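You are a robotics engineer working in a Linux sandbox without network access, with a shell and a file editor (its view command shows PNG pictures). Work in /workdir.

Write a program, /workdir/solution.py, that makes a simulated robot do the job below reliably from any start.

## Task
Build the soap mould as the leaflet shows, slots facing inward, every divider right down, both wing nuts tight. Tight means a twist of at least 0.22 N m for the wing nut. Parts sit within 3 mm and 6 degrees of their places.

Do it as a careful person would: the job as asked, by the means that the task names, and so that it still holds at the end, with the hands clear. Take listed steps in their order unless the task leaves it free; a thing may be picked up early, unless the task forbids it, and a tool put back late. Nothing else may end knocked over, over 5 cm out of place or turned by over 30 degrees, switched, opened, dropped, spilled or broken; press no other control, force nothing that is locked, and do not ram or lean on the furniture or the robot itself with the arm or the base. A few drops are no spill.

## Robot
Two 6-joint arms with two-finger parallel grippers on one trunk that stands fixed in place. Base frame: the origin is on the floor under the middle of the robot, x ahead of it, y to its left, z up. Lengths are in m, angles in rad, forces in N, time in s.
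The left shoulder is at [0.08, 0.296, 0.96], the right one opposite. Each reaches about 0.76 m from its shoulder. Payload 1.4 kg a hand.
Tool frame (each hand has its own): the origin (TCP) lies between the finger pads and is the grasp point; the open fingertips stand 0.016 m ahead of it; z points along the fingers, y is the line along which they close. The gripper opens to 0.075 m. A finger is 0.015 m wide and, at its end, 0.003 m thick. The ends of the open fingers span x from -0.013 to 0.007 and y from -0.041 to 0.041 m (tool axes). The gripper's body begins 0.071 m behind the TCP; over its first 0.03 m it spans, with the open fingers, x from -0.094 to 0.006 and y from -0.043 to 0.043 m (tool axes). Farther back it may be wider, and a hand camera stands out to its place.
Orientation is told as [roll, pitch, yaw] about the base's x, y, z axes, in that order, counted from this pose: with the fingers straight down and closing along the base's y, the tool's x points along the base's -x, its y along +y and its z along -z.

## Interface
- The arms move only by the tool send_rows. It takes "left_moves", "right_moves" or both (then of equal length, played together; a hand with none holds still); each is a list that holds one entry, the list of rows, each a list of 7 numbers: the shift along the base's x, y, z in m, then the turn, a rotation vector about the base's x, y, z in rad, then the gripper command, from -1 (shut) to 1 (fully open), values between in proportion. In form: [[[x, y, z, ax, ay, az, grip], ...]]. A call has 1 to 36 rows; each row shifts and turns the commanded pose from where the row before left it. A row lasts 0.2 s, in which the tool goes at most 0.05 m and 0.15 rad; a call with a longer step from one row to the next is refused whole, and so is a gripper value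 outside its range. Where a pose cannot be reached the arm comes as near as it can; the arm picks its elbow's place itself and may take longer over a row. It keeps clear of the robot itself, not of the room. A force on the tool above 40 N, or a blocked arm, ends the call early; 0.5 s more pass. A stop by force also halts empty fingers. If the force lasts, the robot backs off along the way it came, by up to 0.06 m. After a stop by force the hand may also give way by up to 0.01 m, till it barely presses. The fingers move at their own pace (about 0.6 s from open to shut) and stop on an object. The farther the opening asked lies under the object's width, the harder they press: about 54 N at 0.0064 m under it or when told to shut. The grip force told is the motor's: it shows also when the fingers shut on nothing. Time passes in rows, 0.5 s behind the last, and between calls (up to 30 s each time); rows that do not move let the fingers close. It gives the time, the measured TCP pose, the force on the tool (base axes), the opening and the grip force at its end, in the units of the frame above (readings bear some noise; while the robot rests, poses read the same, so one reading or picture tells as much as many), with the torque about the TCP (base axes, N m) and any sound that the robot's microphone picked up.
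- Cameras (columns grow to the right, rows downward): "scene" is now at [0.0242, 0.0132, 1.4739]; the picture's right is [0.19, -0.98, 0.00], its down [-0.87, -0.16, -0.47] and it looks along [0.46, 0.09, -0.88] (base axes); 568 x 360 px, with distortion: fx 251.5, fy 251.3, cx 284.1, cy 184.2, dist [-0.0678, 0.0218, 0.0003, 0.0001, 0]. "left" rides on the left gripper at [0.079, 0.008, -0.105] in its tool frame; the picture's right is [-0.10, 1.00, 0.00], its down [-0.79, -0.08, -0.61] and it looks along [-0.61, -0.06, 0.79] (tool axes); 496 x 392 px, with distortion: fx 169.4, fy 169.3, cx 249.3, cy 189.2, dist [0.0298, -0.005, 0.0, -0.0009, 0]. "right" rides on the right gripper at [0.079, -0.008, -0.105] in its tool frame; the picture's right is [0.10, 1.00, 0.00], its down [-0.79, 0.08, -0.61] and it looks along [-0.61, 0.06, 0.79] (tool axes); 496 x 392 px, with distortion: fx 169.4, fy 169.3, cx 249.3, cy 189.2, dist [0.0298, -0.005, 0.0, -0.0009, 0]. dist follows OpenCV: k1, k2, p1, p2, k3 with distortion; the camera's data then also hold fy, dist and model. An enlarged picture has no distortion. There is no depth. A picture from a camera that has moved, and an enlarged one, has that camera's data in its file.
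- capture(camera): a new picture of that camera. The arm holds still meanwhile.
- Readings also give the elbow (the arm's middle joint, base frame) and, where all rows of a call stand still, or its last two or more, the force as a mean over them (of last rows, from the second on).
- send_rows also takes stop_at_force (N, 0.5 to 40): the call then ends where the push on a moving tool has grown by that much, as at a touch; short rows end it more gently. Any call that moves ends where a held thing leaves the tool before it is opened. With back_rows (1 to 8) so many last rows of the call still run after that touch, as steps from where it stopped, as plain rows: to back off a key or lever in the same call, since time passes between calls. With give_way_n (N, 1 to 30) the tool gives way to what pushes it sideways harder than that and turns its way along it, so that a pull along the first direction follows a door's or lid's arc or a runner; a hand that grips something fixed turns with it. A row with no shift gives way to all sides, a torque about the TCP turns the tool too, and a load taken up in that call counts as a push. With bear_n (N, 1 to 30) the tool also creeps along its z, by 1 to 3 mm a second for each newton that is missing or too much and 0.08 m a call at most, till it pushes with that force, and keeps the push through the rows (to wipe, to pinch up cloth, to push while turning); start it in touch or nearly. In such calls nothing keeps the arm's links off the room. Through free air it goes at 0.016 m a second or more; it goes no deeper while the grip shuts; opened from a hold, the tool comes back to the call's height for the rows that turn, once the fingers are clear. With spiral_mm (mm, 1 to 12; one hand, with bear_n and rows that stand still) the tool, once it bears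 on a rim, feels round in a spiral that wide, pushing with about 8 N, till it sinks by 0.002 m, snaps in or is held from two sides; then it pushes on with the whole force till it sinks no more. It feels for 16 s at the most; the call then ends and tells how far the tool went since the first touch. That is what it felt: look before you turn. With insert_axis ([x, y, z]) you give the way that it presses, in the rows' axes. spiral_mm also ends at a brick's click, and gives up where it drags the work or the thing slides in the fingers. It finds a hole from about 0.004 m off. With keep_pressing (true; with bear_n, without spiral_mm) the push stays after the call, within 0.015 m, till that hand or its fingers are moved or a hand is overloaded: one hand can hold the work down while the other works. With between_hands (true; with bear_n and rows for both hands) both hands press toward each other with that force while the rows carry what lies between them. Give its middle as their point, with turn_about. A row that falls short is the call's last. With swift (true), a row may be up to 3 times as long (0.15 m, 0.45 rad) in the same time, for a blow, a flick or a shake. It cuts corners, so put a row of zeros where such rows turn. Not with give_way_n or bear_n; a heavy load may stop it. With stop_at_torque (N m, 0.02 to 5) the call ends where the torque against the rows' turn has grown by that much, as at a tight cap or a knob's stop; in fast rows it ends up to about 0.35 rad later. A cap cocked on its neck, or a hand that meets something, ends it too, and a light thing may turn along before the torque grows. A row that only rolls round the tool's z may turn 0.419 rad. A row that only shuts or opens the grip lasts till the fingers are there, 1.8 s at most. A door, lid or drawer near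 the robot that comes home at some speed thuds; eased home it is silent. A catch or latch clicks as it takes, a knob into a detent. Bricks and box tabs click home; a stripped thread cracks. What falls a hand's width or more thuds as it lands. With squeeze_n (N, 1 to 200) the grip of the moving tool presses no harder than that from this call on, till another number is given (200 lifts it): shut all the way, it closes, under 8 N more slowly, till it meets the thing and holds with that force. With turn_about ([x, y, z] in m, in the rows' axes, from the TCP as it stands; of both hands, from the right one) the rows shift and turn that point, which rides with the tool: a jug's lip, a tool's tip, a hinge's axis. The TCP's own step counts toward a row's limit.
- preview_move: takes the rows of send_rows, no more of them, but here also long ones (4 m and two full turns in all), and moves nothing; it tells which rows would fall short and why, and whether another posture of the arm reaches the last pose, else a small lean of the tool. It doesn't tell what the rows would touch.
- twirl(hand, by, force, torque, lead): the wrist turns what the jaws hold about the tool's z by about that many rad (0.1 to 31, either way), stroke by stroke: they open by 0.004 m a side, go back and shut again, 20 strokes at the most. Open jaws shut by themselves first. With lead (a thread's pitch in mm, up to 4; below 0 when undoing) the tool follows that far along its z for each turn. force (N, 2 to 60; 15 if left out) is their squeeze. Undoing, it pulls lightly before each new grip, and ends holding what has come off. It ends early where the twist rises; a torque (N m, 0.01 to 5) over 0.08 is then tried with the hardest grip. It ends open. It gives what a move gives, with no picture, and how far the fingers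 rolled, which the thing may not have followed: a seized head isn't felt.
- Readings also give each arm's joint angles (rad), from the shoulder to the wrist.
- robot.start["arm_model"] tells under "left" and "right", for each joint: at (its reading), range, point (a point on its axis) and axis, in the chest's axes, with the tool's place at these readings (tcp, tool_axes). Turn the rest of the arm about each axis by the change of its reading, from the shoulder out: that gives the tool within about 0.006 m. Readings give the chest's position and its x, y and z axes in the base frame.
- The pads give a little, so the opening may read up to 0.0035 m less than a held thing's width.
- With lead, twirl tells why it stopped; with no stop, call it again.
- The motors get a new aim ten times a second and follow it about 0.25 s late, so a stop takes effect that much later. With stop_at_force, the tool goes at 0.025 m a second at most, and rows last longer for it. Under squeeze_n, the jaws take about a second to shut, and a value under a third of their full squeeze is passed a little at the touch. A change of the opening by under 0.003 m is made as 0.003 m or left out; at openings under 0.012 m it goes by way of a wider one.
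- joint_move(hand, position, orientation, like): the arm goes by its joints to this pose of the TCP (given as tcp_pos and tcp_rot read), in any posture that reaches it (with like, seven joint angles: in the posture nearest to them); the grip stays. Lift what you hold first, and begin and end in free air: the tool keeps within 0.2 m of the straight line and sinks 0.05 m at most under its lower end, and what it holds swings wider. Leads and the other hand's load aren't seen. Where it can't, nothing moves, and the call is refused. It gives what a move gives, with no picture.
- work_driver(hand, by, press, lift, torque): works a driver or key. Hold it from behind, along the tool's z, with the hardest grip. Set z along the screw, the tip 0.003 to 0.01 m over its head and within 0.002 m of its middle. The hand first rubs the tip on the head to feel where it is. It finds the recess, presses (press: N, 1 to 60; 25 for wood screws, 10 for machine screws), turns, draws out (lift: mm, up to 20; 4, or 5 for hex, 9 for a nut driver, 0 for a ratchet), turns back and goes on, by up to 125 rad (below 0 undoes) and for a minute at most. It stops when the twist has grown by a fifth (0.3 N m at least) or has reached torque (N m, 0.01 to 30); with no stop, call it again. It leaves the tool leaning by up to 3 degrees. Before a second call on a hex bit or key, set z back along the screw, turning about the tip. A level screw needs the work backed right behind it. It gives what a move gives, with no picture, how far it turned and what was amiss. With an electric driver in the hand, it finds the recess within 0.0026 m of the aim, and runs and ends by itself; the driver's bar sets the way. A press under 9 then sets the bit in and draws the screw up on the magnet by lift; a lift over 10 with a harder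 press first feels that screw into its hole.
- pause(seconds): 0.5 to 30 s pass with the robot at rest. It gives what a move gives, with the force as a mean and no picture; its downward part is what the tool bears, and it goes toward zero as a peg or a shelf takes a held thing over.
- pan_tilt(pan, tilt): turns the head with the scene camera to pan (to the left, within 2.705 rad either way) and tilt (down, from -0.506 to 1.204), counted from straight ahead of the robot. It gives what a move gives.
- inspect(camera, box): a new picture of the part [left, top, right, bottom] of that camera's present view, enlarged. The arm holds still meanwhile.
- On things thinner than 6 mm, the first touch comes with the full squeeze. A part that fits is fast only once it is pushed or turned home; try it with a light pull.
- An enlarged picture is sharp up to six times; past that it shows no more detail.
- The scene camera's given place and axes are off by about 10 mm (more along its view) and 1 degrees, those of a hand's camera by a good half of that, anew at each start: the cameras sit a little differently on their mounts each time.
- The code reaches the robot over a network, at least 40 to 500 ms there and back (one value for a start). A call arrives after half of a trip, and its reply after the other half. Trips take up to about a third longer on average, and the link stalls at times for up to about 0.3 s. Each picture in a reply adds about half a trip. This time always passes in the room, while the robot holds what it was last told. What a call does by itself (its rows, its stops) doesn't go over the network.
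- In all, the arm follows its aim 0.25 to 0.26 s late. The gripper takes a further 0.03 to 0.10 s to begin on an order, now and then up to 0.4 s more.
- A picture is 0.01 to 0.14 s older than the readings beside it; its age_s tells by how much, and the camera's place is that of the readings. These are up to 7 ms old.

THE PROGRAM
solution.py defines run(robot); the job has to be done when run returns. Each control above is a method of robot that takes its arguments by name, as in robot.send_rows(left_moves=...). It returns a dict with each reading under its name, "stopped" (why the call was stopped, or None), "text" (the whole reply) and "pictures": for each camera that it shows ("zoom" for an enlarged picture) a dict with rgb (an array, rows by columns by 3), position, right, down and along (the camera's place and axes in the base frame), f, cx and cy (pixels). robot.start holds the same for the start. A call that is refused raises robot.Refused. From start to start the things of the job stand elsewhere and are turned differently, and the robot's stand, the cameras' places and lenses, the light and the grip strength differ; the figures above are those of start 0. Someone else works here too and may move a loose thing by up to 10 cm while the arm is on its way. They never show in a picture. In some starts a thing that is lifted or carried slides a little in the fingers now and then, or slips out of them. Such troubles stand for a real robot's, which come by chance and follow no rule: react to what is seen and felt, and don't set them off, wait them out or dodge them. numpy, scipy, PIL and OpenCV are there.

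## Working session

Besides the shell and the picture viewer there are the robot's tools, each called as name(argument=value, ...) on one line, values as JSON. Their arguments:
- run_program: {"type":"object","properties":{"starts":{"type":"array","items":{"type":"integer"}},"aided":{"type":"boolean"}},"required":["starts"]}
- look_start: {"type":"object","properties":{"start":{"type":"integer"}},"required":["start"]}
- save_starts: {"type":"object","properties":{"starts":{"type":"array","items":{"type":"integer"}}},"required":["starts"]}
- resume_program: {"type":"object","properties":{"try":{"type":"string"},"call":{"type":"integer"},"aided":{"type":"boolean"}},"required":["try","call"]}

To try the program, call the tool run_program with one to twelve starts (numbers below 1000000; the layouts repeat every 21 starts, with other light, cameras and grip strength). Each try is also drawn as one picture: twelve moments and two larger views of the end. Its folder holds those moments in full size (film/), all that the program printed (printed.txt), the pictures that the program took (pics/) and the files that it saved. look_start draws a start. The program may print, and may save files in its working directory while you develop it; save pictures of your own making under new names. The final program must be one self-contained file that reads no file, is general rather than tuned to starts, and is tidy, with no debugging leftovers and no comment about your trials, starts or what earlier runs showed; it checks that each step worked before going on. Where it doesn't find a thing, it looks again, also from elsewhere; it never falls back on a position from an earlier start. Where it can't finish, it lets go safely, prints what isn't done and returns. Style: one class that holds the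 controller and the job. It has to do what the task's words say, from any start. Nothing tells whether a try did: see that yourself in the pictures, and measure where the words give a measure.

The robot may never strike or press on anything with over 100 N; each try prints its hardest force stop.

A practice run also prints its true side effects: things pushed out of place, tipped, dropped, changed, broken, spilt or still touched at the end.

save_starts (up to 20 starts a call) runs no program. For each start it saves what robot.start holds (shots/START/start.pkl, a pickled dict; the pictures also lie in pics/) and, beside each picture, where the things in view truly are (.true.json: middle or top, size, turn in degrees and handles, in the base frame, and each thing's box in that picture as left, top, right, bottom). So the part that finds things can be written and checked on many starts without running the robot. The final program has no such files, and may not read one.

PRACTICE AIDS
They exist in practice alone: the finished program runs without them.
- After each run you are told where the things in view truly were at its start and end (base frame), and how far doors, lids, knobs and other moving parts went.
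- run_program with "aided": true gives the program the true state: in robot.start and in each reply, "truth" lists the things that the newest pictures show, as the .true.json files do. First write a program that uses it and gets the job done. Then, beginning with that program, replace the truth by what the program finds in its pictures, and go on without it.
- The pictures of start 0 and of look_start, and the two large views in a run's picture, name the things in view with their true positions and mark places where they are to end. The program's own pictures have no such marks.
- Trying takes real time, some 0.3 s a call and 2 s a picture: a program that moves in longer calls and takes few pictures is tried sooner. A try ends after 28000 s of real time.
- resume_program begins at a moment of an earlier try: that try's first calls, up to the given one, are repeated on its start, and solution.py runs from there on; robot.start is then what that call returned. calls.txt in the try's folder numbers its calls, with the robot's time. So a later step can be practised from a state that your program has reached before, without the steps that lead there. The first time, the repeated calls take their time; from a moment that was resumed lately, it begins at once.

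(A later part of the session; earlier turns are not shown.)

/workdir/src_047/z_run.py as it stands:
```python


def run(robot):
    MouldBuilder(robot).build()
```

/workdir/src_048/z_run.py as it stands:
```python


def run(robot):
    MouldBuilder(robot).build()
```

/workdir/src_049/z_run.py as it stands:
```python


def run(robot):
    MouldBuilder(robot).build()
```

run_program(starts=[0,1,2,3,5,7,8,11,12,17,18,19], aided=true)

```text
start 0: the program ran to its end; ended at 1186 s after 676 calls; force stops 1, the hardest at 40 N; side effects: none; picture: runs/049_start0/film.png
truly, at the start (base frame, m): mould base middle [0.509, 0.13, 0.784], turned -90.0 degrees; long mould side middle [0.327, 0.382, 0.764], turned 92.0 degrees; short mould end middle [0.462, 0.316, 0.76], turned -31.0 degrees; clamp bar middle [0.351, 0.126, 0.748], turned 139.0 degrees; long mould side middle [0.65, 0.533, 0.764], turned 178.0 degrees; short mould end middle [0.625, 0.277, 0.76], turned -76.0 degrees; clamp bar middle [0.539, 0.411, 0.748], turned 6.0 degrees; long divider middle [0.584, -0.161, 0.764], turned -58.0 degrees; cross divider middle [0.498, -0.215, 0.773], turned -58.0 degrees; cross divider middle [0.526, -0.197, 0.773], turned -58.0 degrees; cross divider middle [0.555, -0.179, 0.773], turned -58.0 degrees; wing nut middle [0.384, 0.007, 0.747], turned 160.0 degrees; wing nut middle [0.429, -0.157, 0.747], turned -32.0 degrees; divider block middle [0.541, -0.188, 0.747], turned -58.0 degrees
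truly, at the end (base frame, m): mould base middle [0.356, 0.035, 0.784], turned -86.0 degrees; long mould side middle [0.409, 0.039, 0.778], turned 94.0 degrees; short mould end middle [0.389, 0.303, 0.745], turned -95.0 degrees; clamp bar middle [0.428, 0.481, 0.748], turned -179.0 degrees; long mould side middle [0.303, 0.032, 0.778], turned -86.0 degrees; short mould end middle [0.625, 0.277, 0.76], turned -76.0 degrees; clamp bar middle [0.539, 0.411, 0.748], turned 6.0 degrees; long divider middle [0.584, -0.161, 0.764], turned -58.0 degrees; cross divider middle [0.498, -0.215, 0.773], turned -58.0 degrees; cross divider middle [0.526, -0.197, 0.773], turned -58.0 degrees; cross divider middle [0.555, -0.179, 0.773], turned -58.0 degrees; wing nut middle [0.394, -0.236, 0.75], turned 180.0 degrees; wing nut middle [0.429, -0.157, 0.747], turned -32.0 degrees; divider block middle [0.541, -0.188, 0.747], turned -58.0 degrees
3  9.36 20.  ] tilt [-30, 47] to [500. 100. 970.] 60
  scores [119. 119. 117.  23.  17.  10.  -3.]
#176 choose l END z2.1 1.00/195 shift [-2.9 10.2 -0.2] fix [ 0.5 -0.1 -0.1]
#177 look l END z3.0 1.00/177 shift [0.5 0.4 0. ] fix [ 0.7 -0.1 -0.1]
  approach miss [ 0.5 -0.4 -2.   0.1  0.9 -0.5] [0.3 2.4 4.6]
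  width 0.0391 0.04
#178 load l END z2.6 0.49/89 shift [0. 0. 0.] fix [0. 0. 0.] held [-0.2 -1.1  0.   0.6 -0.7 -1. ]
Setback: the short end cannot be handed over.
  in Runti build > work > wrapped > fit_in > fetch > hold_out call 665 t 1159.2
== saved trouble call 665 t 1159.2
#179 load l END z2.6 0.49/91 shift [0. 0. 0.] fix [0. 0. 0.] held [-0.2 -1.1  0.1  0.6 -0.8 -0.9]
  put [-0.9 -7.7  0.9 -0.3  0.2 -0. ] [ 0.4  0.1 -0.5]
#180 look l END z3.3 0.14/56 shift [ 1.4 -2.9 -3.5] fix [ 0.7  0.  -0. ]
Setback: the short end did not stay as it was set down.
  in Runti build > work > recover > free_hands > lay_down > put_down call 676 t 1185.7
== saved trouble call 676 t 1185.7
stopped

start 1: the program ran to its end; ended at 2102 s after 1115 calls; force stops 0; side effects: none; picture: runs/049_start1/film.png
truly, at the start (base frame, m): mould base middle [0.51, -0.091, 0.784], turned -113.0 degrees; long mould side middle [0.313, 0.275, 0.764], turned -84.0 degrees; short mould end middle [0.439, 0.193, 0.76], turned 66.0 degrees; clamp bar middle [0.296, -0.113, 0.748], turned 33.0 degrees; long mould side middle [0.37, 0.213, 0.764], turned 84.0 degrees; short mould end middle [0.457, 0.092, 0.76], turned 173.0 degrees; clamp bar middle [0.496, 0.324, 0.748], turned -39.0 degrees; long divider middle [0.396, -0.409, 0.764], turned -120.0 degrees; cross divider middle [0.308, -0.357, 0.773], turned -120.0 degrees; cross divider middle [0.337, -0.374, 0.773], turned -120.0 degrees; cross divider middle [0.367, -0.391, 0.773], turned -120.0 degrees; wing nut middle [0.297, -0.27, 0.747], turned 98.0 degrees; wing nut middle [0.297, -0.505, 0.747], turned -168.0 degrees; divider block middle [0.352, -0.383, 0.747], turned -120.0 degrees
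truly, at the end (base frame, m): mould base middle [0.363, -0.032, 0.784], turned -89.0 degrees; long mould side middle [0.31, -0.033, 0.778], turned -89.0 degrees; short mould end middle [0.365, -0.124, 0.782], turned 1.0 degrees; clamp bar middle [0.422, -0.518, 0.748], turned 123.0 degrees; long mould side middle [0.416, -0.031, 0.778], turned 91.0 degrees; short mould end middle [0.361, 0.06, 0.782], turned -179.0 degrees; clamp bar middle [0.496, 0.324, 0.748], turned -39.0 degrees; long divider middle [0.343, -0.088, 0.793], turned -97.0 degrees; cross divider middle [0.308, -0.358, 0.773], turned -120.0 degrees; cross divider middle [0.338, -0.375, 0.773], turned -120.0 degrees; cross divider middle [0.367, -0.392, 0.773], turned -120.0 degrees; wing nut middle [0.297, -0.27, 0.747], turned 98.0 degrees; wing nut middle [0.297, -0.505, 0.747], turned -168.0 degrees; divider block middle [0.352, -0.383, 0.747], turned -120.0 degrees
hift [ 0.7 -3.4 -0.1] fix [ 2.5  0.3 -0.1]
  scores [163. 109. 100.  96.  94.  86.  77.  75.]
#203 choose r BAR z2.7 0.98/253 shift [-0.  -0.  -0.1] fix [ 0.   0.2 -0. ]
  lead inf
located wing nut [0.57 0.36 0.39] [ 274.66 -275.56  747.57] 75
  scores [ 42.  37.  18.  -5. -10. -12. -13. -13.]
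#204 choose r NUT z4.8 0.68/122 shift [-2.9 -4.  -9.1] fix [-2.8 -0.   0.1]
  scores [ 56.  56. -35. -35.]
#205 choose r NUT z5.9 0.78/127 shift [-1.5  0.1 -0.4] fix [-2.9  0.   0. ]
  lead inf
located wing nut [0.5  0.35 0.44] [ 273.67 -531.5   747.57] -170
  scores [ 84.  83.  83.  21.  20.  -8. -13. -16.]
#206 choose r NUT z4.5 0.79/171 shift [-7.8  0.  29.7] fix [-2.9  0.1 -0. ]
  scores [ 83.  83. -40. -43.]
#207 choose r NUT z6.0 0.83/171 shift [-0.3  0.4 -0.2] fix [-1.  0.  0.]
  lead inf
== saved stock call 1115 t 2097.9
Setback: no grasp takes the long divider to its place.
  in Runti build > work > wrapped > fit_in > fetch call 1115 t 2097.9
== saved trouble call 1115 t 2097.9
stopped

start 2: the program ran to its end; ended at 1350 s after 817 calls; force stops 0; side effects: mould divider is still touched; picture: runs/049_start2/film.png
truly, at the start (base frame, m): mould base middle [0.484, 0.043, 0.784], turned -67.0 degrees; long mould side middle [0.331, 0.45, 0.764], turned -87.0 degrees; short mould end middle [0.461, 0.245, 0.76], turned 172.0 degrees; clamp bar middle [0.296, 0.04, 0.748], turned -28.0 degrees; long mould side middle [0.375, 0.37, 0.764], turned 90.0 degrees; short mould end middle [0.531, 0.402, 0.76], turned 175.0 degrees; clamp bar middle [0.483, 0.304, 0.748], turned 89.0 degrees; long divider middle [0.531, -0.248, 0.764], turned -106.0 degrees; cross divider middle [0.433, -0.22, 0.773], turned -106.0 degrees; cross divider middle [0.466, -0.229, 0.773], turned -106.0 degrees; cross divider middle [0.498, -0.238, 0.773], turned -106.0 degrees; wing nut middle [0.322, -0.099, 0.747], turned 31.0 degrees; wing nut middle [0.363, -0.262, 0.747], turned -178.0 degrees; divider block middle [0.482, -0.234, 0.747], turned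 -106.0 degrees
truly, at the end (base frame, m): mould base middle [0.349, 0.006, 0.784], turned -91.0 degrees; long mould side middle [0.402, 0.005, 0.778], turned 89.0 degrees; short mould end middle [0.351, 0.098, 0.782], turned 179.0 degrees; clamp bar middle [0.293, 0.27, 0.748], turned -149.0 degrees; long mould side middle [0.295, 0.006, 0.778], turned -91.0 degrees; short mould end middle [0.348, -0.087, 0.782], turned -1.0 degrees; clamp bar middle [0.483, 0.304, 0.748], turned 89.0 degrees; long divider middle [0.35, 0.005, 0.78], turned -91.0 degrees; cross divider middle [0.432, -0.22, 0.773], turned -106.0 degrees; cross divider middle [0.465, -0.229, 0.773], turned -106.0 degrees; cross divider middle [0.451, -0.443, 0.797], turned -119.0 degrees; wing nut middle [0.397, -0.356, 0.75], turned 29.0 degrees; wing nut middle [0.363, -0.262, 0.747], turned -178.0 degrees; divider block middle [0.481, -0.233, 0.747], turned -106.0 degrees
] [ 387.74 -372.9   747.57] -157
  scores [ 38.  38.  37.  37.   2.   2. -10. -10.]
#211 choose r NUT z4.4 0.52/117 shift [-1.4  2.1 -2.1] fix [-0.6  0.1  0. ]
  scores [35. 35. 35. 35.]
#212 choose r NUT z6.0 0.52/119 shift [-0.7  0.   0. ] fix [-1.  0.  0.]
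  lead inf
== saved stock call 805 t 1325.5
plan cross divider [5.03 5.03 0.94] right slop [-0.  0.  0.] tip [29.13 12.36 18.  ] tilt [-30, 47] to [500. 100. 970.] 150
  scores [107. 107.   4.  -8. -16. -24. -25.]
#213 choose r CROSS z2.2 0.95/182 shift [-7.4 -6.7  0. ] fix [ 1.6  0.1 -0.2]
#214 look r CROSS z3.0 0.91/120 shift [2.2 0.5 0.1] fix [ 0.4  0.1 -0. ]
  approach miss [ 1.8 -0.6 -0.4  0.1  0.4  0.1] [ 1.5 -2.5  1.3]
  width 0.0353 0.036000000000000004
#215 load r CROSS z2.8 0.89/78 shift [0. 0. 0.] fix [0. 0. 0.] held [ 0.9 -1.3  0.4  1.7  1.2 -0.2]
Setback: the cross divider cannot be handed over.
  in Runti build > work > wrapped > fit_in > fetch > hold_out call 817 t 1349.7
== saved trouble call 817 t 1349.7
stopped

start 3: the program ran to its end; ended at 1201 s after 742 calls; force stops 0; side effects: none; picture: runs/049_start3/film.png
truly, at the start (base frame, m): mould base middle [0.559, 0.067, 0.784], turned 100.0 degrees; long mould side middle [0.349, 0.492, 0.764], turned 87.0 degrees; short mould end middle [0.513, 0.309, 0.76], turned -157.0 degrees; clamp bar middle [0.367, 0.098, 0.748], turned -18.0 degrees; long mould side middle [0.405, 0.33, 0.764], turned -83.0 degrees; short mould end middle [0.624, 0.283, 0.76], turned -60.0 degrees; clamp bar middle [0.559, 0.426, 0.748], turned -13.0 degrees; long divider middle [0.578, -0.242, 0.764], turned -64.0 degrees; cross divider middle [0.486, -0.286, 0.773], turned -64.0 degrees; cross divider middle [0.517, -0.272, 0.773], turned -64.0 degrees; cross divider middle [0.547, -0.257, 0.773], turned -64.0 degrees; wing nut middle [0.415, -0.088, 0.747], turned -81.0 degrees; wing nut middle [0.335, -0.309, 0.747], turned -109.0 degrees; divider block middle [0.532, -0.264,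 0.747], turned -64.0 degrees
truly, at the end (base frame, m): mould base middle [0.358, -0.008, 0.784], turned 88.0 degrees; long mould side middle [0.305, -0.006, 0.778], turned -92.0 degrees; short mould end middle [0.354, -0.1, 0.782], turned 178.0 degrees; clamp bar middle [0.465, 0.431, 0.748], turned 178.0 degrees; long mould side middle [0.411, -0.01, 0.778], turned 87.0 degrees; short mould end middle [0.362, 0.084, 0.782], turned 178.0 degrees; clamp bar middle [0.559, 0.426, 0.748], turned -13.0 degrees; long divider middle [0.358, -0.009, 0.78], turned 87.0 degrees; cross divider middle [0.481, -0.29, 0.773], turned -63.0 degrees; cross divider middle [0.515, -0.273, 0.773], turned -63.0 degrees; cross divider middle [0.469, -0.065, 0.742], turned 94.0 degrees; wing nut middle [0.35, -0.213, 0.75], turned 0.0 degrees; wing nut middle [0.335, -0.309, 0.747], turned -109.0 degrees; divider block middle [0.53, -0.265, 0.747], turned -63.0 degrees

#195 side l SPINE z2.3 0.64/419 0.95/216 0.88/286 0.62/111 1.00/92 0.84/155 shift [0. 0. 0.] fix [0. 0. 0.]
   change [ 0.3 -0.1  0.1 -0.1 -0.1  0.1]
  at [ 0.3 -0.1  0.1 -0.1 -0.1  0.1] [ 1.5  0.6 -1.5]
== saved long divider call 732 t 1179.8
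plan cross divider [5.09 5.09 1.06] right slop [ 0.  0. -0.] tip [-1.  0. 56.] tilt [0, 0] to [359.92 -40.89 762.  ] 180
#196 look r CROSS z3.2 0.97/169 0.82/175 0.92/164 0.86/193 shift [-2.2 -0.1  0.6] fix [ 1.9  0.2 -0.1]
#197 look r CROSS z3.2 1.00/188 0.57/138 0.90/152 0.87/134 shift [ 0.9 -0.4 -0.1] fix [-0.2  0.2 -0. ]
  approach miss [-0.4  0.2 -0.2  0.2 -0.2 -0.3] [-1.2  1.5 -1. ]
  width 0.003 0.004
#198 load r CROSS z2.9 0.69/89 shift [0. 0. 0.] fix [0. 0. 0.] held [-0.1  0.1 -1.5 -0.2  0.1  0.6]
DROP cross divider 0.3 row 9 of 30
Setback: the cross divider slipped out of the jaws.
  in Runti build > work > wrapped > fit_in > insert > lower > line_up > travel > glide > send call 742 t 1201.0
== saved trouble call 742 t 1201.0
stopped

start 5: the program ran to its end; ended at 996 s after 553 calls; force stops 0; side effects: none; picture: runs/049_start5/film.png
truly, at the start (base frame, m): mould base middle [0.494, -0.119, 0.784], turned 94.0 degrees; long mould side middle [0.315, 0.237, 0.764], turned 81.0 degrees; short mould end middle [0.503, 0.114, 0.76], turned -91.0 degrees; clamp bar middle [0.329, -0.003, 0.748], turned 149.0 degrees; long mould side middle [0.401, 0.253, 0.764], turned -109.0 degrees; short mould end middle [0.632, 0.16, 0.76], turned -51.0 degrees; clamp bar middle [0.588, 0.327, 0.748], turned -25.0 degrees; long divider middle [0.531, -0.419, 0.764], turned -104.0 degrees; cross divider middle [0.432, -0.395, 0.773], turned -104.0 degrees; cross divider middle [0.465, -0.403, 0.773], turned -104.0 degrees; cross divider middle [0.498, -0.411, 0.773], turned -104.0 degrees; wing nut middle [0.318, -0.158, 0.747], turned -92.0 degrees; wing nut middle [0.314, -0.296, 0.747], turned 149.0 degrees; divider block middle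 [0.482, -0.407, 0.747], turned -104.0 degrees; leaflet middle [0.76, -0.191, 0.873], turned -81.0 degrees
truly, at the end (base frame, m): mould base middle [0.364, -0.06, 0.784], turned 90.0 degrees; long mould side middle [0.417, -0.06, 0.778], turned 90.0 degrees; short mould end middle [0.365, 0.032, 0.782], turned 180.0 degrees; clamp bar middle [0.397, 0.445, 0.748], turned 91.0 degrees; long mould side middle [0.311, -0.06, 0.778], turned -90.0 degrees; short mould end middle [0.365, -0.152, 0.782], turned 0.0 degrees; clamp bar middle [0.588, 0.327, 0.748], turned -25.0 degrees; long divider middle [0.365, -0.06, 0.78], turned -90.0 degrees; cross divider middle [0.432, -0.395, 0.773], turned -104.0 degrees; cross divider middle [0.465, -0.403, 0.773], turned -104.0 degrees; cross divider middle [0.498, -0.411, 0.773], turned -104.0 degrees; wing nut middle [0.338, -0.392, 0.75], turned 180.0 degrees; wing nut middle [0.314, -0.296, 0.747], turned 149.0 degrees; divider block middle [0.481, -0.407, 0.747], turned -104.0 degrees; leaflet middle [0.76, -0.191, 0.873], turned -81.0 degrees
] [ 0.19 -0.3   0.95]
#146 side r SPINE z2.1 0.87/467 0.94/212 1.00/181 0.90/130 1.00/101 0.95/203 shift [0. 0. 0.] fix [0. 0. 0.]
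   change [ 0.4  0.2 -1.9  0.2 -1.   0.1]
#147 look l BASE z6.0 0.00/93 1.00/208 1.00/240 0.93/163 1.00/31 0.96/111 shift [ 1.4  0.3 -0.1] fix [-0.5  0.1 -0. ] held [-0.7 -0.1  0.  -0.2  0.  -0.2]
  from [-0.1  0.3 41.4 -0.   0.   0. ]
#148 side r SPINE z2.3 0.91/433 0.96/218 1.00/138 0.81/87 1.00/88 0.98/202 shift [0. 0. 0.] fix [0. 0. 0.]
   change [ 0.1 -0.3  0.3  0.1  0.1 -0.1]
  at [ 0.1 -0.  32.2  0.2  0.  -0.1] [-2.3  2.2  0.9]
#149 side r SPINE z2.3 0.92/436 0.94/216 0.99/254 0.84/82 1.00/93 1.00/171 shift [0. 0. 0.] fix [0. 0. 0.]
   change [-0.3 -0.2  1.  -0.3  0.1 -0. ]
  at [-0.9 -0.9  0.9 -0.7  0.2  0.1] [-0.5  1.7  1.5]
#150 side r SPINE z2.3 0.87/431 0.94/214 0.95/297 0.90/120 1.00/92 1.00/206 shift [0. 0. 0.] fix [0. 0. 0.]
   change [-1.5 -0.5  1.1 -0.3  0.2 -0. ]
  at [-1.5 -0.5  1.1 -0.3  0.2 -0. ] [-1.9  0.6 -0.7]
ALL RECOVERED
stopped

start 7: the program ran to its end; ended at 1720 s after 1087 calls; force stops 0; side effects: none; picture: runs/049_start7/film.png
truly, at the start (base frame, m): mould base middle [0.531, -0.055, 0.784], turned -100.0 degrees; long mould side middle [0.323, 0.32, 0.764], turned 102.0 degrees; short mould end middle [0.477, 0.233, 0.76], turned 35.0 degrees; clamp bar middle [0.358, -0.087, 0.748], turned 19.0 degrees; long mould side middle [0.557, 0.165, 0.764], turned 1.0 degrees; short mould end middle [0.327, 0.076, 0.76], turned 48.0 degrees; clamp bar middle [0.6, 0.273, 0.748], turned 174.0 degrees; long divider middle [0.572, -0.316, 0.764], turned -74.0 degrees; cross divider middle [0.474, -0.344, 0.773], turned -74.0 degrees; cross divider middle [0.507, -0.335, 0.773], turned -74.0 degrees; cross divider middle [0.539, -0.325, 0.773], turned -74.0 degrees; wing nut middle [0.366, -0.386, 0.747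], turned 176.0 degrees; wing nut middle [0.371, -0.504, 0.747], turned -147.0 degrees; divider block middle [0.523, -0.33, 0.747], turned -74.0 degrees
truly, at the end (base frame, m): 
[ 372.61 -199.64  747.57] -63
  scores [ -9. -14. -17. -17. -21. -22. -23. -24.]
#255 choose r NUT z5.5 0.26/41 shift [ 3.9  7.  -1.2] fix [-0.6 -0.   0. ]
  scores [-16. -18. -18. -21. -23. -25. -26. -26.]
#256 choose r NUT z4.4 0.16/37 shift [-5.2  6.7  8.7] fix [-0.2 -0.  -0. ]
  scores [-11. -11. -15. -15. -18. -19. -21. -22.]
#257 choose r NUT z5.5 0.28/65 shift [5.9 7.8 2.4] fix [-0.2  0.   0. ]
located wing nut [0.54 0.38 0.48] [ 372.53 -199.49  747.57] -62
  scores [ -8. -14. -15. -20. -20. -20. -20. -21.]
#258 choose r NUT z5.5 0.25/43 shift [ 3.8  3.  -2. ] fix [-0.6 -0.   0. ]
  scores [-17. -20. -21. -23. -23. -23. -24. -24.]
#259 choose r NUT z4.7 0.19/48 shift [ 7.8  7.8 -7.1] fix [ 1.  0. -0.]
  scores [-13. -13. -16. -18. -18. -20. -20. -20.]
#260 choose r NUT z5.4 0.17/63 shift [ 2.6  6.7 16.4] fix [-0.4 -0.   0. ]
Setback: a wing nut is nowhere to be seen.
  in Runti build > work > recover > search_table call 1087 t 1720.3
== saved trouble call 1087 t 1720.3
stopped

start 8: the program ran to its end; ended at 1050 s after 655 calls; force stops 0; side effects: none; picture: runs/049_start8/film.png
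truly, at the start (base frame, m): mould base middle [0.466, 0.127, 0.784], turned 90.0 degrees; long mould side middle [0.327, 0.284, 0.764], turned -106.0 degrees; short mould end middle [0.657, 0.478, 0.76], turned -177.0 degrees; clamp bar middle [0.303, 0.009, 0.748], turned 176.0 degrees; long mould side middle [0.41, 0.407, 0.764], turned 86.0 degrees; short mould end middle [0.512, 0.337, 0.76], turned -178.0 degrees; clamp bar middle [0.649, 0.369, 0.748], turned -16.0 degrees; long divider middle [0.604, -0.189, 0.764], turned -123.0 degrees; cross divider middle [0.518, -0.134, 0.773], turned -123.0 degrees; cross divider middle [0.546, -0.152, 0.773], turned -123.0 degrees; cross divider middle [0.575, -0.171, 0.773], turned -123.0 degrees; wing nut middle [0.398, -0.089, 0.747], turned 40.0 degrees; wing nut middle [0.42, -0.218, 0.747], turned 72.0 degrees
truly, at the end (base frame, m): mould base middle [0.361, -0.005, 0.784], turned 86.0 degrees; long mould side middle [0.414, -0.008, 0.778], turned 86.0 degrees; short mould end middle [0.354, -0.097, 0.782], turned -4.0 degrees; clamp bar middle [0.352, -0.115, 0.804], turned 86.0 degrees; long mould side middle [0.308, -0.001, 0.778], turned -94.0 degrees; short mould end middle [0.368, 0.087, 0.782], turned 176.0 degrees; clamp bar middle [0.649, 0.369, 0.748], turned -16.0 degrees; long divider middle [0.361, -0.005, 0.78], turned -94.0 degrees; cross divider middle [0.364, 0.04, 0.789], turned 176.0 degrees; cross divider middle [0.361, -0.005, 0.789], turned 176.0 degrees; cross divider middle [0.358, -0.049, 0.789], turned 176.0 degrees; wing nut middle [0.396, -0.394, 0.75], turned 149.0 degrees; wing nut middle [0.42, -0.218, 0.747], turned 72.0 degrees; divider block middle [0.559, -0.161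, 0.747], turned -122.0 degrees
[0. 0. 0.] fix [0. 0. 0.]
   change [0.1 0.2 1.1 0.8 0.1 0. ]
#180 look r BASE z6.0 1.00/159 0.93/55 0.89/154 0.96/138 1.00/2 1.00/90 0.93/85 0.00/0 1.00/56 0.77/166 shift [ 0.7 -0.3 -0.1] fix [-0.1 -0.1 -0. ] held [-0.1 -0.  -0.2 -0.  -0.  -0.1]
  from [ 0.1  0.2 27.  -0.  -0.1  0. ]
#181 side l BAR z2.4 0.96/43 0.96/44 0.91/132 0.77/118 0.75/61 0.91/105 0.95/158 0.00/0 0.93/118 0.97/216 shift [0. 0. 0.] fix [0. 0. 0.]
   change [-0.3  0.2  0.1  0.2  0.   0. ]
  at [-0.3  0.2 16.6  0.1  0.1 -0. ] [-1.7  0.6 -0.8]
#182 side l BAR z2.4 0.96/32 0.96/43 0.91/134 0.82/119 0.79/59 1.00/88 0.94/137 0.00/0 1.00/121 0.98/205 shift [0. 0. 0.] fix [0. 0. 0.]
   change [0.3 0.4 0.4 0.  0.  0. ]
  at [ 0.4  0.1  0.8 -0.3 -0.   0.2] [0.5 0.1 3.1]
#183 side l BAR z2.4 0.96/50 0.96/42 0.91/126 0.77/117 0.74/58 1.00/85 0.93/138 0.00/0 1.00/121 0.99/243 shift [0. 0. 0.] fix [0. 0. 0.]
   change [ 0.4  0.3  0.6  0.1 -0.1  0. ]
  at [ 0.4  0.3  0.6  0.1 -0.1  0. ] [-0.7 -0.6 -1.3]
ALL RECOVERED
stopped

start 11: the program ran to its end; ended at 1230 s after 625 calls; force stops 0; side effects: none; picture: runs/049_start11/film.png
truly, at the start (base frame, m): mould base middle [0.653, 0.064, 0.784], turned -85.0 degrees; long mould side middle [0.422, 0.389, 0.764], turned -79.0 degrees; short mould end middle [0.497, 0.231, 0.76], turned -5.0 degrees; clamp bar middle [0.399, 0.089, 0.748], turned -12.0 degrees; long mould side middle [0.547, 0.456, 0.764], turned 81.0 degrees; short mould end middle [0.474, 0.014, 0.76], turned 106.0 degrees; clamp bar middle [0.711, 0.338, 0.748], turned 164.0 degrees; long divider middle [0.558, -0.214, 0.764], turned -66.0 degrees; cross divider middle [0.464, -0.254, 0.773], turned -66.0 degrees; cross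 divider middle [0.495, -0.241, 0.773], turned -66.0 degrees; cross divider middle [0.526, -0.227, 0.773], turned -66.0 degrees; wing nut middle [0.397, -0.149, 0.747], turned -10.0 degrees; wing nut middle [0.4, -0.288, 0.747], turned 117.0 degrees; divider block middle [0.511, -0.234, 0.747], turned -66.0 degrees
truly, at the end (base frame, m): mould base middle [0.459, 0.035, 0.784], turned -92.0 degrees; long mould side middle [0.406, 0.036, 0.778], turned -92.0 degrees; short mould end middle [0.43, 0.319, 0.745], turned 89.0 degrees; clamp bar middle [0.448, -0.427, 0.748], turned 179.0 degrees; long mould side middle [0.512, 0.033, 0.778], turned 88.0 degrees; short mould end middle [0.455, -0.057, 0.782], turned -2.0 degrees; clamp bar middle [0.711, 0.338, 0.748], turned 164.0 degrees; long divider middle [0.558, -0.214, 0.764], turned -66.0 degrees; cross divider middle [0.464, -0.254, 0.773], turned -66.0 degrees; cross divider middle [0.495, -0.241, 0.773], turned -66.0 degrees; cross divider middle [0.526, -0.227, 0.773], turned -66.0 degrees; wing nut middle [0.397, -0.149, 0.747], turned -10.0 degrees; wing nut middle [0.4, -0.288, 0.747], turned 117.0 degrees; divider block middle [0.511, -0.234, 0.747], turned -66.0 degrees
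p [46.87  0.   38.36] tilt [-30, -30] to [ 540. -390.  740.] -120
#156 load l END z2.9 0.45/39 shift [0. 0. 0.] fix [0. 0. 0.] held [ 0.2 -0.2  0.   0.2  0.7 -0. ]
  scores [43. 41. 39. 29. 21.  4. -3.]
#157 choose r END z2.0 0.88/83 shift [-0.5 -6.2  0.2] fix [ 0.6  0.1 -0. ]
#158 look r END z2.9 0.88/81 shift [0.5 0.1 0. ] fix [ 0.1 -0.   0. ]
  approach miss [ 4.2  1.2 -2.6 -0.3  1.  -0.1] [ 1.5 -1.1  2.7]
  width 0.0 0.01
Setback: the jaws did not shut on the short end.
  in Runti build > work > wrapped > fit_in > fetch > pick call 613 t 1199.9
== saved trouble call 613 t 1199.9
#159 load l END z2.9 0.67/49 shift [0. 0. 0.] fix [0. 0. 0.] held [ 0.2  0.5  0.8 -0.6  1.   0.9]
  put [-0.3  5.4 -0.8 -0.  -0.1 -0. ] [-1.4 -0.1 -0.5]
#160 look l END z3.6 0.47/66 shift [-0.8 -0.8 -0. ] fix [ 0.  0. -0.]
Setback: the short end did not stay as it was set down.
  in Runti build > work > recover > free_hands > lay_down > put_down call 625 t 1229.6
== saved trouble call 625 t 1229.6
stopped

start 12: the program ran to its end; ended at 897 s after 524 calls; force stops 0; side effects: none; picture: runs/049_start12/film.png
truly, at the start (base frame, m): mould base middle [0.467, 0.055, 0.784], turned -74.0 degrees; long mould side middle [0.255, 0.232, 0.764], turned -97.0 degrees; short mould end middle [0.632, 0.437, 0.76], turned 88.0 degrees; clamp bar middle [0.312, -0.019, 0.748], turned -6.0 degrees; long mould side middle [0.507, 0.274, 0.764], turned -178.0 degrees; short mould end middle [0.49, 0.505, 0.76], turned -167.0 degrees; clamp bar middle [0.51, 0.37, 0.748], turned -125.0 degrees; long divider middle [0.408, -0.258, 0.764], turned -104.0 degrees; cross divider middle [0.309, -0.233, 0.773], turned -104.0 degrees; cross divider middle [0.342, -0.241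, 0.773], turned -104.0 degrees; cross divider middle [0.375, -0.25, 0.773], turned -104.0 degrees; wing nut middle [0.324, -0.131, 0.747], turned 138.0 degrees; wing nut middle [0.262, -0.135, 0.747], turned -119.0 degrees; divider block middle [0.358, -0.245, 0.747], turned -104.0 degrees
truly, at the end (base frame, m): mould base middle [0.372, 0.018, 0.784], turned -86.0 degrees; long mould side middle [0.426, 0.022, 0.778], turned 94.0 degrees; short mould end middle [0.38, -0.074, 0.782], turned 4.0 degrees; clamp bar middle [0.409, -0.4, 0.748], turned -57.0 degrees; long mould side middle [0.319, 0.014, 0.778], turned -86.0 degrees; short mould end middle [0.367, 0.111, 0.782], turned -176.0 degrees; clamp bar middle [0.51, 0.37, 0.748], turned -125.0 degrees; long divider middle [0.374, 0.018, 0.78], turned -86.0 degrees; cross divider middle [0.309, -0.233, 0.773], turned -104.0 degrees; cross divider middle [0.342, -0.241, 0.773], turned -104.0 degrees; cross divider middle [0.375, -0.25, 0.773], turned -104.0 degrees; wing nut middle [0.366, 0.343, 0.75], turned 34.0 degrees; wing nut middle [0.262, -0.135, 0.747], turned -119.0 degrees; divider block middle [0.358, -0.245, 0.747], turned -104.0 degrees; leaflet middle [0.754, 0.001, 0.873], turned -77.0 degrees
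102] [0.16 0.2  0.95]
#136 side l SPINE z2.1 0.68/448 0.89/211 0.97/222 1.00/96 0.92/159 0.69/181 shift [0. 0. 0.] fix [0. 0. 0.]
   change [ 1.2 -0.4  0.6 -0.  -0.  -0.1]
#137 look r BASE z6.0 0.00/74 1.00/206 1.00/241 1.00/15 0.94/168 0.96/148 shift [ 2.3  0.7 -0.1] fix [ 0.3 -0.   0.3] held [-1.   0.3 -0.1  0.1 -0.   0.1]
  from [-0.6 -0.1 42.3  0.   0.1 -0.1]
#138 side l SPINE z2.3 0.66/405 0.91/214 1.00/116 1.00/83 0.85/87 0.88/197 shift [0. 0. 0.] fix [0. 0. 0.]
   change [-0.9  0.3  0.1  0.2 -0.1  0. ]
  at [-0.8  1.1 30.8  0.3 -0.1 -0. ] [ 0.3  0.3 -0.3]
#139 side l SPINE z2.3 0.68/406 0.83/207 0.98/192 1.00/86 0.88/102 0.78/161 shift [0. 0. 0.] fix [0. 0. 0.]
   change [-0.2  0.2  0.7  0.1  0.3  0.1]
  at [-0.6  1.6  0.7  0.7  0.3  0.1] [-0.1  0.5  3.3]
#140 side l SPINE z2.3 0.68/409 0.86/210 0.99/288 0.93/86 0.85/120 0.84/193 shift [0. 0. 0.] fix [0. 0. 0.]
   change [-1.4  0.6  1.3  0.5  0.2  0.1]
  at [-1.4  0.6  1.3  0.5  0.2  0.1] [-2.3 -2.3 -2.3]
ALL RECOVERED
stopped

start 17: the program ran to its end; ended at 1433 s after 810 calls; force stops 0; side effects: none; picture: runs/049_start17/film.png
truly, at the start (base frame, m): mould base middle [0.536, -0.064, 0.784], turned -95.0 degrees; long mould side middle [0.319, 0.219, 0.764], turned 104.0 degrees; short mould end middle [0.481, 0.375, 0.76], turned 79.0 degrees; clamp bar middle [0.338, -0.104, 0.748], turned 13.0 degrees; long mould side middle [0.413, 0.275, 0.764], turned 85.0 degrees; short mould end middle [0.55, 0.124, 0.76], turned 30.0 degrees; clamp bar middle [0.707, 0.195, 0.748], turned 165.0 degrees; long divider middle [0.614, -0.374, 0.764], turned -117.0 degrees; cross divider middle [0.524, -0.327, 0.773], turned -117.0 degrees; cross divider middle [0.554, -0.343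, 0.773], turned -117.0 degrees; cross divider middle [0.584, -0.358, 0.773], turned -117.0 degrees; wing nut middle [0.383, -0.23, 0.747], turned 127.0 degrees; wing nut middle [0.341, -0.329, 0.747], turned 82.0 degrees; divider block middle [0.569, -0.35, 0.747], turned -117.0 degrees
truly, at the end (base frame, m): mould base middle [0.37, -0.022, 0.784], turned -87.0 degrees; long mould side middle [0.424, -0.019, 0.778], turned 93.0 degrees; short mould end middle [0.376, -0.114, 0.782], turned 3.0 degrees; clamp bar middle [0.397, -0.39, 0.748], turned -29.0 degrees; long mould side middle [0.317, -0.025, 0.778], turned -87.0 degrees; short mould end middle [0.367, 0.07, 0.782], turned -177.0 degrees; clamp bar middle [0.707, 0.195, 0.748], turned 165.0 degrees; long divider middle [0.372, -0.023, 0.78], turned -87.0 degrees; cross divider middle [0.526, -0.329, 0.773], turned -117.0 degrees; cross divider middle [0.556, -0.344, 0.773], turned -117.0 degrees; cross divider middle [0.369, 0.022, 0.789], turned 3.0 degrees; wing nut middle [0.383, -0.23, 0.747], turned 127.0 degrees; wing nut middle [0.341, -0.329, 0.747], turned 82.0 degrees; divider block middle [0.571, -0.352, 0.747], turned -117.0 degrees; leaflet middle [0.787, -0.131, 0.873], turned -88.0 degrees
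z2.2 0.81/158 0.83/115 0.95/252 0.85/200 0.97/93 0.79/163 0.95/166 shift [0. 0. 0.] fix [0. 0. 0.]
   change [ 0.  -0.4  1.   0.2 -1.  -0. ]
#210 look l BASE z6.0 0.78/94 0.99/179 1.00/249 0.95/133 0.00/15 0.57/124 0.94/155 shift [0.2 0.6 0.3] fix [ 0.9 -0.1  0.1] held [ 0.9  0.3  0.  -0.1  0.   0.1]
  from [-0.6  0.3 41.6 -0.1  0.1 -0.1]
#211 side r CROSS z2.5 0.66/159 0.03/68 0.96/224 0.71/134 0.97/100 0.76/59 0.94/154 shift [0. 0. 0.] fix [0. 0. 0.]
   change [-0.5  0.2 -1.9  0.6  0.1 -0. ]
  at [ 0.3 -0.1 28.7  0.7 -0.   0.1] [-0.2 -0.3  1.7]
#212 side r CROSS z2.4 0.99/142 0.92/120 0.95/235 0.71/172 0.97/99 1.00/58 0.89/124 shift [0. 0. 0.] fix [0. 0. 0.]
   change [-0.9  0.   2.2 -0.4  0.2 -0. ]
  at [-1.1  0.9  1.4 -0.4  0.4 -0.2] [-1.4  0.6  5.6]
#213 side r CROSS z2.5 1.00/171 0.20/62 0.96/250 0.82/185 0.97/97 0.93/112 0.78/111 shift [0. 0. 0.] fix [0. 0. 0.]
   change [-0.6  0.1 -0.1 -0.4 -0.3  0. ]
  at [-0.6  0.1 -0.1 -0.4 -0.3  0. ] [ 0.   0.6 -1.2]
ALL RECOVERED
stopped

start 18: the program ran to its end; ended at 1429 s after 1009 calls; force stops 0; side effects: none; picture: runs/049_start18/film.png
truly, at the start (base frame, m): mould base middle [0.45, 0.005, 0.784], turned -72.0 degrees; long mould side middle [0.241, 0.347, 0.764], turned -108.0 degrees; short mould end middle [0.283, 0.027, 0.76], turned 117.0 degrees; clamp bar middle [0.438, 0.214, 0.748], turned 90.0 degrees; long mould side middle [0.532, 0.401, 0.764], turned 84.0 degrees; short mould end middle [0.348, 0.487, 0.76], turned -119.0 degrees; clamp bar middle [0.373, 0.297, 0.748], turned 136.0 degrees; long divider middle [0.32, -0.295, 0.764], turned -110.0 degrees; cross divider middle [0.224, -0.26, 0.773], turned -110.0 degrees; cross divider middle [0.256, -0.272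, 0.773], turned -110.0 degrees; cross divider middle [0.288, -0.283, 0.773], turned -110.0 degrees; wing nut middle [0.271, -0.129, 0.747], turned 160.0 degrees; wing nut middle [0.267, -0.419, 0.747], turned -176.0 degrees; divider block middle [0.272, -0.278, 0.747], turned -110.0 degrees
truly, at the end (base frame, m): mould base middle [0.348, -0.025, 0.784], turned -97.0 degrees; long mould side middle [0.295, -0.019, 0.778], turned -97.0 degrees; short mould end middle [0.359, 0.066, 0.782], turned 173.0 degrees; clamp bar middle [0.438, 0.214, 0.748], turned 90.0 degrees; long mould side middle [0.401, -0.032, 0.778], turned 83.0 degrees; short mould end middle [0.336, -0.117, 0.782], turned -7.0 degrees; clamp bar middle [0.373, 0.297, 0.748], turned 136.0 degrees; long divider middle [0.358, -0.182, 0.779], turned -96.0 degrees; cross divider middle [0.224, -0.26, 0.773], turned -110.0 degrees; cross divider middle [0.256, -0.272, 0.773], turned -110.0 degrees; cross divider middle [0.288, -0.283, 0.773], turned -110.0 degrees; wing nut middle [0.303, 0.182, 0.747], turned -33.0 degrees; wing nut middle [0.267, -0.419, 0.747], turned -176.0 degrees; divider block middle [0.272, -0.278, 0.747], turned -110.0 degrees
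 3.  -8. -13. -13. -17. -17.]
#199 choose r NUT z4.7 0.81/161 shift [  1.2   1.1 -19.8] fix [-0.3  0.  -0. ]
  scores [ 76.  75. -38. -38.]
#200 choose r NUT z5.9 0.78/153 shift [-0.7 -0.6 -0.2] fix [-0.8  0.   0. ]
  lead inf
located wing nut [0.46 0.34 0.37] [300.88 200.33 747.57] -30
  scores [ 61.  57.  -7. -12. -16. -16. -18. -19.]
#201 choose l NUT z4.8 0.78/139 shift [-3.3  3.6  7. ] fix [-1.4  0.   0.1]
  scores [ 53.  53. -31. -33.]
#202 choose l NUT z6.0 0.72/128 shift [-0.3  0.8 -0.1] fix [-0.2 -0.  -0. ]
  lead inf
== saved stock call 1006 t 1418.0
plan long divider [10.2  10.2   4.73] right slop [-0.  0. -0.] tip [-69.53  14.38  18.  ] tilt [20, -52] to [ 440. -100.  970.] 60
  scores [12. 11. 10.  8.  6.  6. -6.]
#203 choose r SPINE z2.1 0.47/49 shift [-2.  -3.6  3.6] fix [-1.1 -0.  -0. ]
Setback: the long divider is no longer in its place.
  in Runti build > work > wrapped > fit_in > fetch > pick > approach call 1009 t 1428.4
== saved trouble call 1009 t 1428.4
stopped

start 19: the program ran to its end; ended at 802 s after 450 calls; force stops 0; side effects: none; picture: runs/049_start19/film.png
truly, at the start (base frame, m): mould base middle [0.51, 0.016, 0.784], turned -90.0 degrees; long mould side middle [0.55, 0.499, 0.764], turned 163.0 degrees; short mould end middle [0.592, 0.252, 0.76], turned -59.0 degrees; clamp bar middle [0.343, 0.203, 0.748], turned 107.0 degrees; long mould side middle [0.458, 0.317, 0.764], turned 93.0 degrees; short mould end middle [0.319, 0.34, 0.76], turned -137.0 degrees; clamp bar middle [0.699, 0.34, 0.748], turned 44.0 degrees; long divider middle [0.519, -0.288, 0.764], turned -70.0 degrees; cross divider middle [0.423, -0.323, 0.773], turned -70.0 degrees; cross divider middle [0.455, -0.311, 0.773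], turned -70.0 degrees; cross divider middle [0.487, -0.3, 0.773], turned -70.0 degrees; wing nut middle [0.361, -0.016, 0.747], turned 110.0 degrees; wing nut middle [0.334, -0.2, 0.747], turned 157.0 degrees; divider block middle [0.471, -0.306, 0.747], turned -70.0 degrees
truly, at the end (base frame, m): mould base middle [0.364, 0.0, 0.784], turned -94.0 degrees; long mould side middle [0.311, 0.004, 0.778], turned -94.0 degrees; short mould end middle [0.592, 0.252, 0.76], turned -59.0 degrees; clamp bar middle [0.343, 0.203, 0.748], turned 107.0 degrees; long mould side middle [0.417, -0.004, 0.778], turned 86.0 degrees; short mould end middle [0.37, 0.092, 0.782], turned 176.0 degrees; clamp bar middle [0.699, 0.34, 0.748], turned 44.0 degrees; long divider middle [0.519, -0.288, 0.764], turned -70.0 degrees; cross divider middle [0.423, -0.323, 0.773], turned -70.0 degrees; cross divider middle [0.455, -0.311, 0.773], turned -70.0 degrees; cross divider middle [0.487, -0.3, 0.773], turned -70.0 degrees; wing nut middle [0.358, -0.363, 0.75], turned 120.0 degrees; wing nut middle [0.334, -0.2, 0.747], turned 157.0 degrees; divider block middle [0.471, -0.306, 0.747], turned -70.0 degrees; leaflet middle [0.731, -0.059, 0.873], turned -88.0 degrees
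 144 141] [ 0.4  -0.19  0.95]
#117 side r END z2.3 1.00/163 0.98/262 0.99/120 0.99/215 shift [0. 0. 0.] fix [0. 0. 0.]
   change [-0.1 -0.1  1.2 -1.   0.1  0. ]
   facing 23.675342163656396
#118 look l BASE z6.0 0.95/222 0.93/93 0.98/198 0.74/129 shift [-0.   0.6  0.1] fix [-0.1  0.1  0.1] held [ 0.1 -0.4 -0.2  0.3 -0.1 -0.2]
  from [-0.1 -0.  41.4 -0.  -0.1 -0. ]
#119 side r END z2.6 0.99/137 0.97/185 0.99/108 0.97/221 shift [0. 0. 0.] fix [0. 0. 0.]
   change [ 0.6 -0.3  0.3 -1.   0.2  0. ]
   facing 23.57665295588623
  at [-0.3 -0.2 30.9 -1.   0.4  0. ] [ 1.  -2.3  0.3]
#120 side r END z2.8 0.85/96 1.00/168 0.99/110 0.85/115 shift [0. 0. 0.] fix [0. 0. 0.]
   change [ 0.3  0.2  0.1 -0.1 -0.4  0.1]
   facing 26.887489292792438
  at [ 0.9  0.  -0.2 -0.2 -0.3  0.3] [ 1.2 -0.8  2. ]
#121 side r END z2.8 0.88/97 1.00/180 0.99/118 0.88/136 shift [0. 0. 0.] fix [0. 0. 0.]
   change [ 0.9  0.2 -1.3 -0.4 -0.   0. ]
  at [ 0.9  0.2 -1.3 -0.4 -0.   0. ] [ 0.2 -0.1 -1.2]
ALL RECOVERED
stopped
```

```bash
cd /workdir && ls && cat build.py && wc -l src/*.py && python3 build.py && wc -l solution.py && awk 'length>120' solution.py | wc -l
```

```text
__pycache__
build.py
cov_a.txt
d.py
data
dev.py
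dm.py
e1.py
e2.py
e3.py
e_1.py
e_2.py
ed.py
fit0.py
kin.py
lay.py
lib.py
models.py
mont.py
names.py
p1.py
pics
runs
s.py
shots
sides.py
sim.py
sim_a.txt
sim_b.txt
sim_v252.txt
sim_v262.txt
sim_v270.txt
sim_v274.txt
sim_v309.txt
sim_v327.txt
solution.py
src
src_040
src_046
src_047
src_048
src_049
src_e1
st.py
start0
t1.py
t10.py
t11.py
t12.py
t13.py
t14.py
t15.py
t16.py
t17.py
t2.py
t20.py
t21.py
t22.py
t3.py
t4.py
t5.py
t6.py
t7.py
t8.py
t9.py
t_cov.py
t_f.py
t_far.py
t_flip.py
t_g.py
t_lab.py
t_loc.py
t_map.py
t_nz.py
t_p.py
t_plan.py
t_reach.py
t_w.py
v
vis.py
x
import sys,glob,ast
src=''.join(open(f).read() for f in sorted(glob.glob('/workdir/src/[a-y]_*.py')))
if len(sys.argv)>1:
    src+=open('/workdir/x/dbg.py').read()+open(sys.argv[1]).read()
else:
    drop=set()
    for n in ast.walk(ast.parse(src)):
        if isinstance(n,ast.Expr) and isinstance(n.value,ast.Call) and getattr(n.value.func,'id','') in ('DEBUG','REPORT','SAVE','TROUBLE','LAG'):
            drop|=set(range(n.lineno,n.end_lineno+1))
    src=''.join(l for i,l in enumerate(src.splitlines(True),1) if i not in drop)+open('/workdir/src/z_run.py').read()
open('/workdir/solution.py','w').write(src)
compile(src,'solution.py','exec')
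   192 src/a_geom.py
    88 src/b_arm.py
   209 src/c_vision.py
   130 src/d_parts.py
   195 src/d_plan.py
   302 src/e_core.py
   188 src/f_find.py
   124 src/g_plan.py
   431 src/h_hand.py
   155 src/i_nut.py
    68 src/j_job.py
     4 src/z_run.py
  2086 total
2055 solution.py
0
```

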